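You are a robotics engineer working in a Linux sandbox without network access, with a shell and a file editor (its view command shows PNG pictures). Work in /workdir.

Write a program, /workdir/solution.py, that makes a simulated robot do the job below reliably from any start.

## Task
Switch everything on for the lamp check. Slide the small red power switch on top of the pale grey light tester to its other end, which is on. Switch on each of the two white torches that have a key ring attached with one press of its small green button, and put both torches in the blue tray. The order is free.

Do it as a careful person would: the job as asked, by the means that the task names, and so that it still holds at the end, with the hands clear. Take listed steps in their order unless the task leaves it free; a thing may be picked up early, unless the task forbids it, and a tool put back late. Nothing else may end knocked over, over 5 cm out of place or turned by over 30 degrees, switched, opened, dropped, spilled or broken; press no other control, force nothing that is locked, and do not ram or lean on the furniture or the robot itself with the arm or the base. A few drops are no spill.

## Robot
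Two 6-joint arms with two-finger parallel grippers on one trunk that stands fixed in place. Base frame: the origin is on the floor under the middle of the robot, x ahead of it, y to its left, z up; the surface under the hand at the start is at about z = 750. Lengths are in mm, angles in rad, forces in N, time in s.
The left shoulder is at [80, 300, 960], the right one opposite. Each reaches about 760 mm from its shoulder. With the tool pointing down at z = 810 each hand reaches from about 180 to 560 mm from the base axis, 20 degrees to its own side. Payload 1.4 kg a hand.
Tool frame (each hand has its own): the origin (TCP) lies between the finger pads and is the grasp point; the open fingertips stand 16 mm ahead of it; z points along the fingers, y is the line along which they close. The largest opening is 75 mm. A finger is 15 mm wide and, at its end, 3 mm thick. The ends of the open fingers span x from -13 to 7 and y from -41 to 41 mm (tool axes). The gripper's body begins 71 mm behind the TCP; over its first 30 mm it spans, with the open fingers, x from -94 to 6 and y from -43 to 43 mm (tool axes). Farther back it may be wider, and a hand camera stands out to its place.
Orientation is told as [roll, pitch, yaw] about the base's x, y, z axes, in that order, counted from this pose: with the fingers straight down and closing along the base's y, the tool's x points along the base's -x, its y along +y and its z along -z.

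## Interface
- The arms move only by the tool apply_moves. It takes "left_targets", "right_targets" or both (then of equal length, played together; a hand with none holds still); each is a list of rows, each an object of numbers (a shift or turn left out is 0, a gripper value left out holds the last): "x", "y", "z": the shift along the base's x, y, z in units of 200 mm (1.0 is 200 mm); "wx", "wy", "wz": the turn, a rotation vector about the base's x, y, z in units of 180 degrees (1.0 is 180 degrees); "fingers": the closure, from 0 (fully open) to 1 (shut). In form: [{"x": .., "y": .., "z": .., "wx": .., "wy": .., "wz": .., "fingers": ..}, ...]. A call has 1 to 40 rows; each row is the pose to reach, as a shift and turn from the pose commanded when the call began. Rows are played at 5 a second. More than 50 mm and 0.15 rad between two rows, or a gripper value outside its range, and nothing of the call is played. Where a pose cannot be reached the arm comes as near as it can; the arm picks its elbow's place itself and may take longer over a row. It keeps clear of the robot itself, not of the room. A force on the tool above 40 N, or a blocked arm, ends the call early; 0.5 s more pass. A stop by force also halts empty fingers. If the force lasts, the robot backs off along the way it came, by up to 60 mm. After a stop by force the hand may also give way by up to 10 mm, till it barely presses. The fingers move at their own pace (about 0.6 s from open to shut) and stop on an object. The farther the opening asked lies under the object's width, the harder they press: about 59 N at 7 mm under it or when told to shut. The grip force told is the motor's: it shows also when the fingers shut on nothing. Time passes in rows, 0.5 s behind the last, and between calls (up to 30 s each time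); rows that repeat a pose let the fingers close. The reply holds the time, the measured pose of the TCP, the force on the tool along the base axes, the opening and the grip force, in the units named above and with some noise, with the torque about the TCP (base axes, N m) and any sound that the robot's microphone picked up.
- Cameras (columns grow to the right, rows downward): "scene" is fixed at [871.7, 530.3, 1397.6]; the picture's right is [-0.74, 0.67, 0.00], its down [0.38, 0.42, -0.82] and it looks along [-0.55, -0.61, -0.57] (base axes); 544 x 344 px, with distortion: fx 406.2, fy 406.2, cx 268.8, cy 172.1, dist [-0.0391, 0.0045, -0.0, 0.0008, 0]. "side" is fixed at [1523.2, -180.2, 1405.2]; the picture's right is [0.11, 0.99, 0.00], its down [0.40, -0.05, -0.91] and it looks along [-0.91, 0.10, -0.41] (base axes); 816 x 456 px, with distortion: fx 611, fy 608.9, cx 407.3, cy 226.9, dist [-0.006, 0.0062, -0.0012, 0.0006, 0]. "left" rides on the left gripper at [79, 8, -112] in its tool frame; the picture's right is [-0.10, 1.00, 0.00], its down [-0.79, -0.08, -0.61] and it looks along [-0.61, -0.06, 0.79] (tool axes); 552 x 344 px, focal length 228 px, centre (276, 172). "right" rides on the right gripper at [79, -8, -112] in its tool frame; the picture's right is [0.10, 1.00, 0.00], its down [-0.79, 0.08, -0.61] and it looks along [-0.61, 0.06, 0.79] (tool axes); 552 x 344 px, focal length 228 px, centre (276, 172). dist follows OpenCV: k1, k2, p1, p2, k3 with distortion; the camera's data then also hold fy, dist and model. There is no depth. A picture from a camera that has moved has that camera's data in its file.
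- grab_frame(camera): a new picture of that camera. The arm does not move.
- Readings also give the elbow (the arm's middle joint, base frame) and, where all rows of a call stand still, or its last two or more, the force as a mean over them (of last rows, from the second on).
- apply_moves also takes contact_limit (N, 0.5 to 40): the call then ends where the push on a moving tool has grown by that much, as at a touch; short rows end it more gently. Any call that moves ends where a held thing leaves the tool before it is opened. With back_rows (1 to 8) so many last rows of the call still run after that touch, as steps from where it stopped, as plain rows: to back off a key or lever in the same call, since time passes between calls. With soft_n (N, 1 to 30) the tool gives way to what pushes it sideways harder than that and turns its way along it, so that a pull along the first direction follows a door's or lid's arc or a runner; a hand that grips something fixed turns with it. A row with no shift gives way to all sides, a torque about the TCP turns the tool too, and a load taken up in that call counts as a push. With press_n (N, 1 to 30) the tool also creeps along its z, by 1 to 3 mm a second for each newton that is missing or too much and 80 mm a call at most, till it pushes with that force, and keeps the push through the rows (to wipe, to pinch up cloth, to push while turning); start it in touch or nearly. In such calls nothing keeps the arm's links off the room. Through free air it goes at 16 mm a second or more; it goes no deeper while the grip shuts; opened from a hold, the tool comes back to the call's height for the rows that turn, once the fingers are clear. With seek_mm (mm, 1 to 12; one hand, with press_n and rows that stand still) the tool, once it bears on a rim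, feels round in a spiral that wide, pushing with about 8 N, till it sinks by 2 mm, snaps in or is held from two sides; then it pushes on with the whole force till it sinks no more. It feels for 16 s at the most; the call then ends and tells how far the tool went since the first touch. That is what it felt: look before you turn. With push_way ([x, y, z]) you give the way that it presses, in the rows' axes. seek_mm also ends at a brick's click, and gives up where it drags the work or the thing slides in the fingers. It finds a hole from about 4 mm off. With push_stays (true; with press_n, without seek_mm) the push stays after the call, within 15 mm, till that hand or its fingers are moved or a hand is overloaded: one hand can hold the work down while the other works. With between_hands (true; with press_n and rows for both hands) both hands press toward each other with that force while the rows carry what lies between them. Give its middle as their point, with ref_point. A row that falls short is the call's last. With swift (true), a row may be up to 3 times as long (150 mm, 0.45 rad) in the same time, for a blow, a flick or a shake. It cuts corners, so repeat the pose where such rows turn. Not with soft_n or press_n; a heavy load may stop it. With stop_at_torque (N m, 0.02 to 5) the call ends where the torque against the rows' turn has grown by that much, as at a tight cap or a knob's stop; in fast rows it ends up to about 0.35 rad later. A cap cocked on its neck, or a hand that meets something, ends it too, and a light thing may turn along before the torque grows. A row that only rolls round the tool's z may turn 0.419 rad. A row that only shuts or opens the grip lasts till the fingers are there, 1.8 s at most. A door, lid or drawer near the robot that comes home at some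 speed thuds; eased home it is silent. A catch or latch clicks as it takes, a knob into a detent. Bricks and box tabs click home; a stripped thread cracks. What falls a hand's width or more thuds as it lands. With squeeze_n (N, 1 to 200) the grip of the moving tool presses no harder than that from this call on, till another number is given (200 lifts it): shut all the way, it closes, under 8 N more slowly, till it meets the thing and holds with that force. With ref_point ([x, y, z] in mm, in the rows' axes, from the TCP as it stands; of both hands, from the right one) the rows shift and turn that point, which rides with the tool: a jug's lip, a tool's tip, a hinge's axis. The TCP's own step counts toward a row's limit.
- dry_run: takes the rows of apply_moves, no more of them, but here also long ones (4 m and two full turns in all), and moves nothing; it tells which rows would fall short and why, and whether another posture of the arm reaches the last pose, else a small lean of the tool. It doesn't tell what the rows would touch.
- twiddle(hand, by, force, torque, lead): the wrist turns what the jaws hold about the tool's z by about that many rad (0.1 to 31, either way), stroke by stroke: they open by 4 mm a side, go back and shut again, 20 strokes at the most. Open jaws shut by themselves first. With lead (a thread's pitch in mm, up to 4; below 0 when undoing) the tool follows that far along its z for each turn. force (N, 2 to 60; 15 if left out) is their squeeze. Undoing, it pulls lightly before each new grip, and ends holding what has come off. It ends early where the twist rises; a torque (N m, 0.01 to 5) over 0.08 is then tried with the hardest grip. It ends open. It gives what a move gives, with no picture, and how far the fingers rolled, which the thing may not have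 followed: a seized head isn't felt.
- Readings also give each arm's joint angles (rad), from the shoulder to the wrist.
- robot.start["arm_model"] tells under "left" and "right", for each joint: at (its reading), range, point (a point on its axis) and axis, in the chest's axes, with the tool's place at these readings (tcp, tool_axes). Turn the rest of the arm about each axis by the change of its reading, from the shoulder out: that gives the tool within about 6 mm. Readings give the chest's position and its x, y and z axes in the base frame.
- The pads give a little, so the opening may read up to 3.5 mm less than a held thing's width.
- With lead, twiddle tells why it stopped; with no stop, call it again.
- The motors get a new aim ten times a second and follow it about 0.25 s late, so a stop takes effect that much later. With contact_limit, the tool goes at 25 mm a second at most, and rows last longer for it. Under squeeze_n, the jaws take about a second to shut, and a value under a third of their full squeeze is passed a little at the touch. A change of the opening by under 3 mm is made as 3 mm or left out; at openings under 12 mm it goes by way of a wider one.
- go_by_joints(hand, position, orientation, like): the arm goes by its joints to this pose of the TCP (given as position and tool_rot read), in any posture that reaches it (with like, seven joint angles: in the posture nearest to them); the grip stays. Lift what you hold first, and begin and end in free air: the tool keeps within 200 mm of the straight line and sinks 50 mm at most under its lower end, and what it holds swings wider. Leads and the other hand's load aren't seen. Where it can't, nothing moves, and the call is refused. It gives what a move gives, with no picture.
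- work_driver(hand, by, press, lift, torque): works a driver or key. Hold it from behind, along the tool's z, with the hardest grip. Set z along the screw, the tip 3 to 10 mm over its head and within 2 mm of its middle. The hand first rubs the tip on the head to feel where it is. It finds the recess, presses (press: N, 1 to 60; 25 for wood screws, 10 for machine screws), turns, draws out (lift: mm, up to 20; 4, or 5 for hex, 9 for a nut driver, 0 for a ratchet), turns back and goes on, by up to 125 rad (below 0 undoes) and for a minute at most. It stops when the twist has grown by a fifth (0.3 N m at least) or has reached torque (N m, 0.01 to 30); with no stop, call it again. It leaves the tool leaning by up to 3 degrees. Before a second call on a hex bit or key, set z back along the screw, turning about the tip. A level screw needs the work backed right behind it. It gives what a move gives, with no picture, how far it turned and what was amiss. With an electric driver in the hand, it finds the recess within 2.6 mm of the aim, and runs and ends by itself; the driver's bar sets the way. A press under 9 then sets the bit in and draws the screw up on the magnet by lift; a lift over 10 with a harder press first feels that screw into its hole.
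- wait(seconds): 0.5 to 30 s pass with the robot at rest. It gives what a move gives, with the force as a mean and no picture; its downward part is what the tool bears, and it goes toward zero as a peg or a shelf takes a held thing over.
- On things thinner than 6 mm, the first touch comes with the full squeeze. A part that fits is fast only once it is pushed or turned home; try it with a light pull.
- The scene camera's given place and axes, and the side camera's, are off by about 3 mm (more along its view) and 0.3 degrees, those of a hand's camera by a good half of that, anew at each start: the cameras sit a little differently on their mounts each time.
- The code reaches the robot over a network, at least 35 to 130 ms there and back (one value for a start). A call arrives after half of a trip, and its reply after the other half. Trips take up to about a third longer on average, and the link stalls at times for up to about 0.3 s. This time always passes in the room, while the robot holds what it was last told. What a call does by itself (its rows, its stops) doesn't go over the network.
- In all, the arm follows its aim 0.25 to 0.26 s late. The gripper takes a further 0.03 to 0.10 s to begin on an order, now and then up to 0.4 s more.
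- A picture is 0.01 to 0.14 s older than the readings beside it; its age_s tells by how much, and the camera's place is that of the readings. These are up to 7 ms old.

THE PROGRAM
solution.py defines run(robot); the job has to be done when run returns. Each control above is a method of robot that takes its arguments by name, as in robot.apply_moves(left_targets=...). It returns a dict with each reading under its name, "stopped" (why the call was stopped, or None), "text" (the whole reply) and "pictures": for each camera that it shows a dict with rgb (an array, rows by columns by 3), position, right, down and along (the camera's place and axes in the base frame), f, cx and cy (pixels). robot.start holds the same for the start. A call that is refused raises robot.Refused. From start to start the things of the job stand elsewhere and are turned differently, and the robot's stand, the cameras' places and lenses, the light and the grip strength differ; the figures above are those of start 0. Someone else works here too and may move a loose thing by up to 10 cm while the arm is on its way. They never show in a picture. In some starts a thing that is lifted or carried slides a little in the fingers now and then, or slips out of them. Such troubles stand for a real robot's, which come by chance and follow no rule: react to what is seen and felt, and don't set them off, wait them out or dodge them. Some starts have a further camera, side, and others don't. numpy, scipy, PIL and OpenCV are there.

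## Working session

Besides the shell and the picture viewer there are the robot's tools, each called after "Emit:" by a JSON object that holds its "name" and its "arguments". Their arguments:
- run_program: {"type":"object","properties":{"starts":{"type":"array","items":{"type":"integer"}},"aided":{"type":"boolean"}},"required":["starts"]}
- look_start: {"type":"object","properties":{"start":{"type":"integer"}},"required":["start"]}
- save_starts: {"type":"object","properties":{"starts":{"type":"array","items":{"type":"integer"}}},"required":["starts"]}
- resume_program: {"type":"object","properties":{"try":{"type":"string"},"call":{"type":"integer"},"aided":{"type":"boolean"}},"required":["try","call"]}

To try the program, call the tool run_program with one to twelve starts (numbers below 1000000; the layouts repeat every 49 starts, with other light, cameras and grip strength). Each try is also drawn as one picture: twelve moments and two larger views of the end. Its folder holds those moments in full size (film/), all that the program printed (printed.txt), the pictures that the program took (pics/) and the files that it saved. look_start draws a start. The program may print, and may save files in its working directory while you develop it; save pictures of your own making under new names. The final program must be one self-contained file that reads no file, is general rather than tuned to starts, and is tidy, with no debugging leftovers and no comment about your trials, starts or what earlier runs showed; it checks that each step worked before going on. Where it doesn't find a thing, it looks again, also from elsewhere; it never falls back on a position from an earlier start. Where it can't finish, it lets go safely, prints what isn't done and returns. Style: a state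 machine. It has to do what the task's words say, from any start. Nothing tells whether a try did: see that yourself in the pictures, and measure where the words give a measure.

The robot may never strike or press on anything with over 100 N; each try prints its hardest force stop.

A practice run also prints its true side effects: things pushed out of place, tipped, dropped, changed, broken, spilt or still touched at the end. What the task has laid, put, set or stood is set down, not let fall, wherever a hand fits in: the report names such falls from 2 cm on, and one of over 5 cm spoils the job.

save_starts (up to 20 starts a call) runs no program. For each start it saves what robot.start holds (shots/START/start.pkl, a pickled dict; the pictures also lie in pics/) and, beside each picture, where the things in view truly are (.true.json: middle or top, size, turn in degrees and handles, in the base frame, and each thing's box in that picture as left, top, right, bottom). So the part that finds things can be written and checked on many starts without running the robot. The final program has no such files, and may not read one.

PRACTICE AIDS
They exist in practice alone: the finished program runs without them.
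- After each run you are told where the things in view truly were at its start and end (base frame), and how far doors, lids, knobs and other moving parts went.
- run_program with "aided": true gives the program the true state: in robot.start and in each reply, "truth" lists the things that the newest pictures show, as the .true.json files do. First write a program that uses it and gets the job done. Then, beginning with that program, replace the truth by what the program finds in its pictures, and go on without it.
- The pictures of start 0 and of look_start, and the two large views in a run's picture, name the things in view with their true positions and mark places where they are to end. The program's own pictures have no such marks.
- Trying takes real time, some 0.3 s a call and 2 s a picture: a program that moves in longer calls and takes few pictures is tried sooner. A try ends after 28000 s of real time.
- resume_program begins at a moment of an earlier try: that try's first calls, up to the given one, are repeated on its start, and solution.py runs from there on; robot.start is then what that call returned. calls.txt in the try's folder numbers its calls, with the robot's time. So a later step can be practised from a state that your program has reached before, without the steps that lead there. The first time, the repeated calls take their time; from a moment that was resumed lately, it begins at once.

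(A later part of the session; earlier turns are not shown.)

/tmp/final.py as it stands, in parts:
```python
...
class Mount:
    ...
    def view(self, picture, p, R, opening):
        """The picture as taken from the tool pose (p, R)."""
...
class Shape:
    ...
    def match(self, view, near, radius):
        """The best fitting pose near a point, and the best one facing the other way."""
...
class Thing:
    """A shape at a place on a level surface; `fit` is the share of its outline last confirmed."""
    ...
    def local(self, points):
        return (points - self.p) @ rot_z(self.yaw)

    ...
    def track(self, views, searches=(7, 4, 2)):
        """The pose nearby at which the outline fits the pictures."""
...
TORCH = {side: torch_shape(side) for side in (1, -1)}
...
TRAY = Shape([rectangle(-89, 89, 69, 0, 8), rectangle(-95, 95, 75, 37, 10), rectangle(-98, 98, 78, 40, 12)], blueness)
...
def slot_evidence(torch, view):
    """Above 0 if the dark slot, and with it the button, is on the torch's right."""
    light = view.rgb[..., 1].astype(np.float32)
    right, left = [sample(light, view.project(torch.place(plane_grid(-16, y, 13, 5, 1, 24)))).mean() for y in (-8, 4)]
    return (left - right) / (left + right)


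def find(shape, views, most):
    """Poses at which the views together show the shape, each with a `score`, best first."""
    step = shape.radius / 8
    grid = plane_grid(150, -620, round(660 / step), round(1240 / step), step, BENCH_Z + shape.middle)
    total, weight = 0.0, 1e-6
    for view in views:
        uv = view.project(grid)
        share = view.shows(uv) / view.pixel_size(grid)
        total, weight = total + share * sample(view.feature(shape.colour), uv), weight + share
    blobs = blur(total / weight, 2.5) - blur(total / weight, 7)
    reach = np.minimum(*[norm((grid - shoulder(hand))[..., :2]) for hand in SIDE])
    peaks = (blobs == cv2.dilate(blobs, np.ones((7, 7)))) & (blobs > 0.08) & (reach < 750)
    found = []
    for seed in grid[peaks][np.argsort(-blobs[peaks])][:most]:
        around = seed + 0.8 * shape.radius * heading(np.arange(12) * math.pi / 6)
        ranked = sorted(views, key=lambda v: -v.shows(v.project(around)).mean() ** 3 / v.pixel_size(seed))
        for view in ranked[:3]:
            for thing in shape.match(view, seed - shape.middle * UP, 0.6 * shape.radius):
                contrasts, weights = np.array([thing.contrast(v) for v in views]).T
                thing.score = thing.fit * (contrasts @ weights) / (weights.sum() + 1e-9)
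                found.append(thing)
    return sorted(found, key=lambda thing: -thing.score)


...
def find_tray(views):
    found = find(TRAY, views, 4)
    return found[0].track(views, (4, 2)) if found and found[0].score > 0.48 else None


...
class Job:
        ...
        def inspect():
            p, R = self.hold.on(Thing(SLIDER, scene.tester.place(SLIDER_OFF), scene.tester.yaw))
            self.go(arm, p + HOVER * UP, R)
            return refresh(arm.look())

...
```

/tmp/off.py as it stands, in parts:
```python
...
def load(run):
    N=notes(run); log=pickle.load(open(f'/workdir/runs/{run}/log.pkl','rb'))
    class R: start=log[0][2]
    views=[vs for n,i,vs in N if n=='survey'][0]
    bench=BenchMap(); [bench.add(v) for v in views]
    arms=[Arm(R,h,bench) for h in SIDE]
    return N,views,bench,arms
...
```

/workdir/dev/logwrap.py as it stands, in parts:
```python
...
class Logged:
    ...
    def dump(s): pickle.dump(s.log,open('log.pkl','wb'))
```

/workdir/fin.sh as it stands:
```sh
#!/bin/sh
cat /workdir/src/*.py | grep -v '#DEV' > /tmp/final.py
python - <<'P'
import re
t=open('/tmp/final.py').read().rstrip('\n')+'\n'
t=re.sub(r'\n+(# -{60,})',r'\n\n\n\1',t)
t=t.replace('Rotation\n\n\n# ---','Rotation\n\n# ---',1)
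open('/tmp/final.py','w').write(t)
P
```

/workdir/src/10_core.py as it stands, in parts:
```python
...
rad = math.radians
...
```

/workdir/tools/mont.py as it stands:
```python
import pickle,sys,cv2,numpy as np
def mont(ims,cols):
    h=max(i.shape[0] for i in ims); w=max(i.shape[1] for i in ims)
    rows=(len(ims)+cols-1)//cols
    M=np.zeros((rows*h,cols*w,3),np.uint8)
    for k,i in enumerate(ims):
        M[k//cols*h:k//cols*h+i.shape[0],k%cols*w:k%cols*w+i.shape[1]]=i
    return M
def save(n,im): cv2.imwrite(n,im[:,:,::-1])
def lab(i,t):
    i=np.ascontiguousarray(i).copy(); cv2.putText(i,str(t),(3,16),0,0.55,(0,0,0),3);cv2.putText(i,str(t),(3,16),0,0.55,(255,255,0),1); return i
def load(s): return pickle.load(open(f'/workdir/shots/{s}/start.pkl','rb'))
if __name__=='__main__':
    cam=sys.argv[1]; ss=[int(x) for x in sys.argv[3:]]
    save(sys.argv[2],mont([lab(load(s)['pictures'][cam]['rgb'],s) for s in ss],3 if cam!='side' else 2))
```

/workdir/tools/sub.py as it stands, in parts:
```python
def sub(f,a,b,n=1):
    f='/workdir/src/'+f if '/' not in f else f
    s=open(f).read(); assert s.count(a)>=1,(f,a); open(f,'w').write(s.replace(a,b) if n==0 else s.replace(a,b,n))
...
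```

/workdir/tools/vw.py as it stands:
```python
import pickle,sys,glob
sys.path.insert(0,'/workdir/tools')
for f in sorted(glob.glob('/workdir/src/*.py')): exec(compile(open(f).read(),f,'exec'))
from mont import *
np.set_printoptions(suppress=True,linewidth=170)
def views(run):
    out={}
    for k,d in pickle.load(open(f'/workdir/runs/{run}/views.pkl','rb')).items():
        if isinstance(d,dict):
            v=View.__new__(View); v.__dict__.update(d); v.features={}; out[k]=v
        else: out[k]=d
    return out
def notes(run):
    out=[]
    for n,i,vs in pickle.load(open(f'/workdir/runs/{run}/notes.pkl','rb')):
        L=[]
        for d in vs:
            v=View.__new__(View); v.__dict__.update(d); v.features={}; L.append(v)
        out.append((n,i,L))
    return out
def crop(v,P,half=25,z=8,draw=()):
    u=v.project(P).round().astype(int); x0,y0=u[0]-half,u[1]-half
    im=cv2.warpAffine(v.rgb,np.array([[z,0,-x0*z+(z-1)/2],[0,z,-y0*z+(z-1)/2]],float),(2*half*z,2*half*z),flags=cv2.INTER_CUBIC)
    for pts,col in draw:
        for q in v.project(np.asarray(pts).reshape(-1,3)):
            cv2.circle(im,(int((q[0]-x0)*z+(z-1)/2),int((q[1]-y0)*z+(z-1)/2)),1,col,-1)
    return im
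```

```bash
cd /workdir && sed -n 72,125p runs/037_start133/dbg.txt | cut -c1-170; echo; sed -n 38,75p runs/037_start84/dbg.txt | cut -c1-170
```

```text
[175] choose
   watch (array([-2., -0.,  0.]), 0.99, 0.91) 0.89
   watch (array([-6.,  1.,  0.]), 0.81, 0.76) 0.75
   plan pick left [90.  0. 33.] ease 0.3
   sight [457.   -0.4 750. ] -179.0 fit 0.75 contrast 0.7 ring 0.92 slot -0.11 glow 0.95 True 116
[188] pick
   sight [457.   -0.4 750. ] -179.0 fit 0.75 contrast 0.5 ring 0.92 slot -0.59 glow 0.88 True 120
   sight [457.   -0.4 750. ] -179.0 fit 0.75 contrast 0.46 ring 0.91 slot -0.64 glow 0.81 True 126
   miss [-1.5 -0.8 -0.6] [ 0.2 -0.5 -0. ]
   gripped 65.0 19.4
   gauge [0. 0. 0.] 0.0 0.75 True 128
[201] carry
   watch (array([-1., -1.,  0.]), 0.73, 0.8) 0.79
   watch (array([-6.,  1.,  0.]), 0.74, 0.76) 0.74
   to [425.  75. 750.] -120 0.27
   gauge [0. 0. 0.] 0.0 0.0 True 133
[208] set_down
   lowered [ 0.4 -0.8  1. ] 63.0
   sight [429.5  73.1 750. ] -124.0 fit 0.56 contrast 0.56 ring 0.97 slot -0.12 glow 0.93 True 144
[222] choose
   watch (array([-1., -1.,  0.]), 1.0, 0.91) 0.89
   watch (array([-6.,  1.,  0.]), 0.84, 0.76) 0.75
   plan press left [ 8.  0. -0.] ease 0.3
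   sight [429.3  73.5 750. ] -124.2 fit 1.0 contrast 0.76 ring 1.0 slot 0.38 glow 1.16 True 148
[227] press
   sight [429.2  73.6 750. ] -124.5 fit 1.0 contrast 0.79 ring 1.0 slot 0.44 glow 1.33 True 153
   sight [429.2  73.6 750. ] -124.4 fit 0.99 contrast 0.76 ring 1.0 slot 0.42 glow 1.46 True 157
   miss [ 0.5 -0.5  0.2] [ 0.  -0.1 -0. ]
   >> 158 apply_moves ['heard: click']
   pressed 29.0 7.3
   sight [430.2  73.8 750. ] -127.7 fit 0.95 contrast 0.76 ring 0.98 slot 0.4 glow 2.76 True 160
[245] choose
   watch (array([-1., -1.,  0.]), 0.96, 0.9) 0.89
   watch (array([-6.,  1.,  0.]), 0.8, 0.76) 0.74
   plan pick right [180.   0.  20.] ease 0.3
   sight [430.4  74.  750. ] -128.1 fit 0.99 contrast 0.75 ring 0.88 slot 0.36 glow 1.03 True 169
[259] pick
   sight [430.5  74.  750. ] -127.9 fit 0.96 contrast 0.7 ring 0.76 slot 0.32 glow 0.92 True 173
   sight [430.1  73.7 750. ] -127.5 fit 0.92 contrast 0.53 ring 0.61 slot 0.21 glow 0.97 True 180
   miss [-0.8 -0.2 -1. ] [ 0.  -0.1 -0.4]
   gripped 31.0 19.6
   gauge [-0.  -0.6  0. ] 0.7 0.94 True 182
[275] carry
   watch (array([-1., -0.,  0.]), 1.0, 0.9) 0.89
   watch (array([-6.,  1.,  0.]), 0.86, 0.77) 0.75
   to [ 452.8 -162.9  754. ] -117 0.95
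   tray (array([ 441.8, -128.9,  750. ]), 108.0, 0.89, array([0.86, 0.46])) [ 456. -156.  863.] True 186
   gauge [ 1.7 -0.5  0. ] -1.9 0.79 True 188
[285] set_down
   lowered [3.8 1.4 3.4] 30.4
   sight [ 460.5 -159.8  754. ] -116.8 fit 0.89 contrast 0.71 ring 0.04 slot 0.28 glow 1.01 True 200
[300] choose
   watch (array([-2., -0.,  0.]), 0.87, 0.71) 0.7
   watch (array([-6.,  2.,  0.]), 0.76, 0.63) 0.62

   bear [2.5 0.  0. ] [-1.3  0.4  0.2] [0.1 0.3 0.1] lead [19. -1.  7.] [-4.6, 0.3, 0.4] 10.8
   tester [488.8 250.5 750. ] -0.0 0.93 (array([556.7, 222. , 812. ]), 10.9, 1.0) True 56
[89] choose
   watch (array([-0., -0.,  0.]), 0.73, 0.87) 0.87
   watch (array([-2., -1.,  0.]), 0.98, 0.9) 0.89
   plan pick left [90.  0. 27.] ease 0.3
   sight [457.2  -0.2 750. ] -179.2 fit 0.91 contrast 0.76 ring 0.95 slot -0.03 glow 0.99 True 60
[94] pick
   sight [457.   -0.1 750. ] -179.0 fit 0.61 contrast 0.58 ring 0.89 slot -0.38 glow 0.94 True 64
   sight [457.   -0.1 750. ] -179.0 fit 0.61 contrast 0.51 ring 1.0 slot -0.6 glow 0.89 True 69
   miss [-1.  -0.7  0.6] [ 0.  -0.2  0. ]
   gripped 62.6 20.9
   gauge [0. 0. 0.] 0.0 0.61 True 71
[106] carry
   watch (array([-1.,  0.,  0.]), 0.48, 0.26) 0.26
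   watch (array([-2., -2.,  0.]), 0.91, 0.89) 0.88
   to [425.  75. 750.] -120 0.27
   gauge [0. 0. 0.] 0.0 0.0 True 76
[113] set_down
   lowered [-0.8 -1.   0.3] 62.6
   sight [425.8  73.7 750. ] -123.4 fit 0.74 contrast 0.61 ring 0.94 slot -0.09 glow 0.99 True 84
[122] choose
   watch (array([-2., -0.,  0.]), 0.61, 0.77) 0.78
   watch (array([-2., -1.,  0.]), 0.99, 0.9) 0.89
   plan press left [ 8.  0. -0.] ease 0.3
   sight [425.4  73.9 750. ] -123.9 fit 0.99 contrast 0.75 ring 1.0 slot 0.37 glow 1.18 True 88
[128] press
   sight [425.2  73.8 750. ] -124.1 fit 1.0 contrast 0.8 ring 0.96 slot 0.42 glow 1.33 True 93
   sight [425.2  73.9 750. ] -124.0 fit 0.96 contrast 0.78 ring 0.93 slot 0.43 glow 1.43 True 100
   miss [ 0.3 -1.1 -1.1] [ 0.1  0.2 -0. ]
   >> 101 apply_moves ['heard: click']
   pressed 29.1 3.7
   sight [425.   74.8 750. ] -126.0 fit 0.93 contrast 0.78 ring 0.98 slot 0.43 glow 2.63 True 103
[148] choose
   watch (array([-2., -1.,  0.]), 0.51, 0.59) 0.6
   watch (array([-2., -1.,  0.]), 0.99, 0.9) 0.89
   plan pick right [180.   0.  20.] ease 0.3
   sight [424.8  75.1 750. ] -126.3 fit 0.96 contrast 0.75 ring 0.44 slot 0.36 glow 1.05 True 112
```

```bash
cd /workdir && cat > /tmp/t3.py <<'P'
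exec(open('/workdir/tools/vw.py').read())
import os,re
rows=[]
for p in ('028','029','030','031','032','034','035','036','037'):
  for d in sorted(glob.glob(f'/workdir/runs/{p}_*')):
    run=os.path.basename(d)
    if not os.path.exists(d+'/notes.pkl'): continue
    C={i:vs[0]['c'] for n,i,vs in pickle.load(open(d+'/notes.pkl','rb')) if n!='survey'}
    prev=''
    for l in open(d+'/dbg.txt'):
        m=re.match(r'\s+sight \[(.*?)\] (\S+) fit (\S+) .* slot (\S+) glow \S+ \w+ (\d+)',l)
        if m and 'plan' in prev:
            P=np.array([float(x) for x in m[1].split()]); t=Thing(TORCH[1],P,rad(float(m[2])))
            c=t.local(C[int(m[5])]); rows.append((run,c[1]/(c[2]-24),c[0]/(c[2]-24),float(m[4]),float(m[3]),prev.strip()))
        prev=l
pickle.dump(rows,open('/tmp/slot.pkl','wb'))
A=np.array([r[1:5] for r in rows])
for lo,hi in zip([-3,-1,-.6,-.45,-.3,-.15,.15,.3,.45,.6,1],[-1,-.6,-.45,-.3,-.15,.15,.3,.45,.6,1,3]):
    k=(A[:,0]>=lo)&(A[:,0]<hi)
    if k.any(): print(lo,hi,k.sum(),np.percentile(A[k,2],[0,10,50,100]).round(2))
for r in rows:
    if r[3]<0.12: print(r[0],np.round(r[1:5],2),r[5])
P
python /tmp/t3.py
```

```text
-3 -1 20 [-0.81 -0.78 -0.18  0.04]
-1 -0.6 5 [-0.01  0.05  0.18  0.23]
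-0.6 -0.45 2 [0.05 0.05 0.06 0.07]
-0.45 -0.3 6 [0.15 0.16 0.24 0.42]
-0.3 -0.15 18 [0.16 0.21 0.3  0.41]
-0.15 0.15 322 [-0.45  0.27  0.37  0.55]
0.15 0.3 7 [0.21 0.22 0.3  0.55]
0.3 0.45 6 [0.06 0.16 0.26 0.38]
0.6 1 1 [0.26 0.26 0.26 0.26]
1 3 1 [0.2 0.2 0.2 0.2]
031_start72 [ 0.    0.79 -0.3   0.84] plan pick left [180.   0.  20.] ease 0.3
031_start72 [-0.12  0.72 -0.28  0.87] plan pick left [180.   0.  20.] ease 0.3
031_start72 [ 0.11 -0.39 -0.3   0.97] plan press left [-8.  0. -0.] ease 0.3
031_start72 [-0.06  0.42 -0.38  1.  ] plan pick left [180.   0.  -0.] ease 0.26
034_start35 [-1.32 -0.08 -0.14  0.75] plan pick left [90.  0. 33.] ease 0.3
034_start35 [-1.26  0.09 -0.11  0.72] plan pick left [90.  0. 33.] ease 0.3
034_start35 [-0.57  1.44  0.05  0.9 ] plan pick left [180. -25.  27.] ease 0.3
035_start960024 [-0.88  1.09 -0.01  0.95] plan nudge right [120.  15.  33.] ease 0.3
035_start960043 [-1.16  0.52 -0.12  0.84] plan nudge left [100.   0.  27.] ease 0.3
035_start960043 [-1.59 -0.07 -0.29  0.65] plan pick left [90.  0. 38.] ease 0.3
035_start960043 [-1.4  -0.1  -0.68  0.65] plan pick left [90.  0. 33.] ease 0.3
035_start960043 [-0.54  1.6   0.07  0.81] plan nudge left [160.   0.  33.] ease 0.3
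035_start980003 [-1.49 -0.12 -0.11  0.89] plan pick left [90.  0. 38.] ease 0.3
035_start980017 [-1.01 -0.05  0.04  0.75] plan pick left [90.  5. 38.] ease 0.3
036_start990031 [-1.28 -0.23 -0.09  0.82] plan nudge left [100.   0.  33.] ease 0.3
036_start990031 [-1.41 -0.23 -0.22  0.73] plan nudge left [100.   0.  38.] ease 0.3
036_start990031 [-1.44 -0.27 -0.78  0.57] plan nudge left [100.   0.  38.] ease 0.3
036_start990031 [-1.43 -0.25 -0.81  0.65] plan nudge left [100.   0.  38.] ease 0.3
036_start990080 [-1.25 -0.22 -0.08  0.79] plan nudge left [100.   0.  33.] ease 0.3
036_start990080 [-1.3  -0.68 -0.18  0.78] plan nudge left [80.  0. 38.] ease 0.3
036_start990080 [-1.61 -0.32 -0.79  0.51] plan nudge left [100.   0.  38.] ease 0.3
036_start990081 [-0.02 -0.51 -0.08  0.91] plan pick right [-0.  0. -0.] ease 0.28
036_start990081 [ 0.44 -1.    0.06  0.77] plan pick left [-30.  10.  27.] ease 0.23
037_start121 [-0.    0.78 -0.35  0.88] plan pick left [180.   0.  20.] ease 0.3
037_start121 [-0.12  0.74 -0.34  0.86] plan pick left [180.   0.  20.] ease 0.3
037_start121 [ 0.12 -0.4  -0.34  0.99] plan press left [-8.  0. -0.] ease 0.3
037_start121 [-0.05  0.42 -0.45  1.  ] plan pick left [180.   0.  -0.] ease 0.27
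037_start133 [-1.33 -0.09 -0.18  0.77] plan pick left [90.  0. 33.] ease 0.3
037_start133 [-1.09 -0.1  -0.5   0.7 ] plan pick left [90.  0. 27.] ease 0.3
037_start133 [-1.31 -0.08 -0.25  0.81] plan pick left [90.  0. 33.] ease 0.3
037_start133 [-1.12 -0.1  -0.53  0.75] plan pick left [90.  0. 27.] ease 0.3
037_start133 [-1.27 -0.06 -0.11  0.75] plan pick left [90.  0. 33.] ease 0.3
037_start84 [-1.1  -0.05 -0.03  0.91] plan pick left [90.  0. 27.] ease 0.3
```

```bash
cd /workdir && cp -r src src_037 && python - <<'P'
import sys
sys.path.insert(0,'tools')
from sub import *
import inspect; print(inspect.getsource(sub))
P
```

```text
def sub(f,a,b,n=1):
    f='/workdir/src/'+f if '/' not in f else f
    s=open(f).read(); assert s.count(a)>=1,(f,a); open(f,'w').write(s.replace(a,b) if n==0 else s.replace(a,b,n))
```

```bash
cd /workdir && python - <<'P'
import sys
sys.path.insert(0,'tools')
from sub import *
sub('40_things.py','''    """Poses at which the views together show the shape, each with a `score`, best first."""''',
'''    """Poses at which the views together show the shape, each with a `score` and its `support`, best first."""''')
sub('40_things.py','''                thing.score = thing.fit * (contrasts @ weights) / (weights.sum() + 1e-9)
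''','''                thing.support = thing.fit * (contrasts @ weights)
                thing.score = thing.support / (weights.sum() + 1e-9)
''')
sub('40_things.py','''    found = find(TRAY, views, 4)
    return found[0].track(views, (4, 2)) if found and found[0].score > 0.48 else None
''','''    """The tray goes by support: in one distant view, any blue thing may pass for it."""
    tray = max(find(TRAY, views, 4), key=lambda thing: thing.support, default=None)
    return tray.track(views, (4, 2)) if tray and tray.score > 0.45 else None
''')
sub('40_things.py','''    """Above 0 if the dark slot, and with it the button, is on the torch's right."""
''','''    """Above 0 if the dark slot, and with it the button, is on the torch's right; a view from the side tells nothing."""
    _, aside, above = torch.local(view.c)
    if abs(aside) > 0.4 * above:
        return 0.0
''')
P
./mk.sh && ./fin.sh && awk 'length>120' /tmp/final.py
cat > /tmp/t4.py <<'P'
exec(open('/workdir/tools/vw.py').read())
import json,os,multiprocessing as mp
cv2.setNumThreads(1)
def work(run):
    log=pickle.load(open(f'/workdir/runs/{run}/log.pkl','rb'))
    out=[]
    for vs in [vs for n,i,vs in notes(run) if n=='survey']:
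        t=find_tray(vs); out.append(t and t.p[:2].round())
    return run,out
with mp.Pool(2) as P:
    for r in P.map(work,[os.path.basename(d) for d in sorted(glob.glob('/workdir/runs/037_*'))]+['030_start63','029_start59','031_start73']): print(r)
P
OMP_NUM_THREADS=1 python /tmp/t4.py
```

```text
('037_start100', [array([ 498., -298.]), array([ 498., -299.]), array([ 503., -298.])])
('037_start102', [array([ 328., -147.]), array([ 329., -147.])])
('037_start113', [array([ 368., -316.]), array([ 368., -316.])])
('037_start121', [array([ 296., -144.]), array([ 296., -144.])])
('037_start122', [array([ 462., -200.]), array([ 462., -200.])])
('037_start133', [array([ 442., -129.]), array([ 442., -129.]), array([ 442., -129.]), array([ 442., -129.])])
('037_start134', [array([ 386., -234.]), array([ 386., -234.])])
('037_start84', [array([ 442., -129.]), array([ 441., -129.])])
('037_start85', [array([ 386., -235.]), array([ 386., -235.])])
('030_start63', [array([ 543., -306.]), array([ 614., -376.])])
('029_start59', [array([ 373., -344.]), array([ 370., -352.])])
('031_start73', [array([ 462., -200.]), array([ 462., -200.]), array([ 462., -200.])])
```

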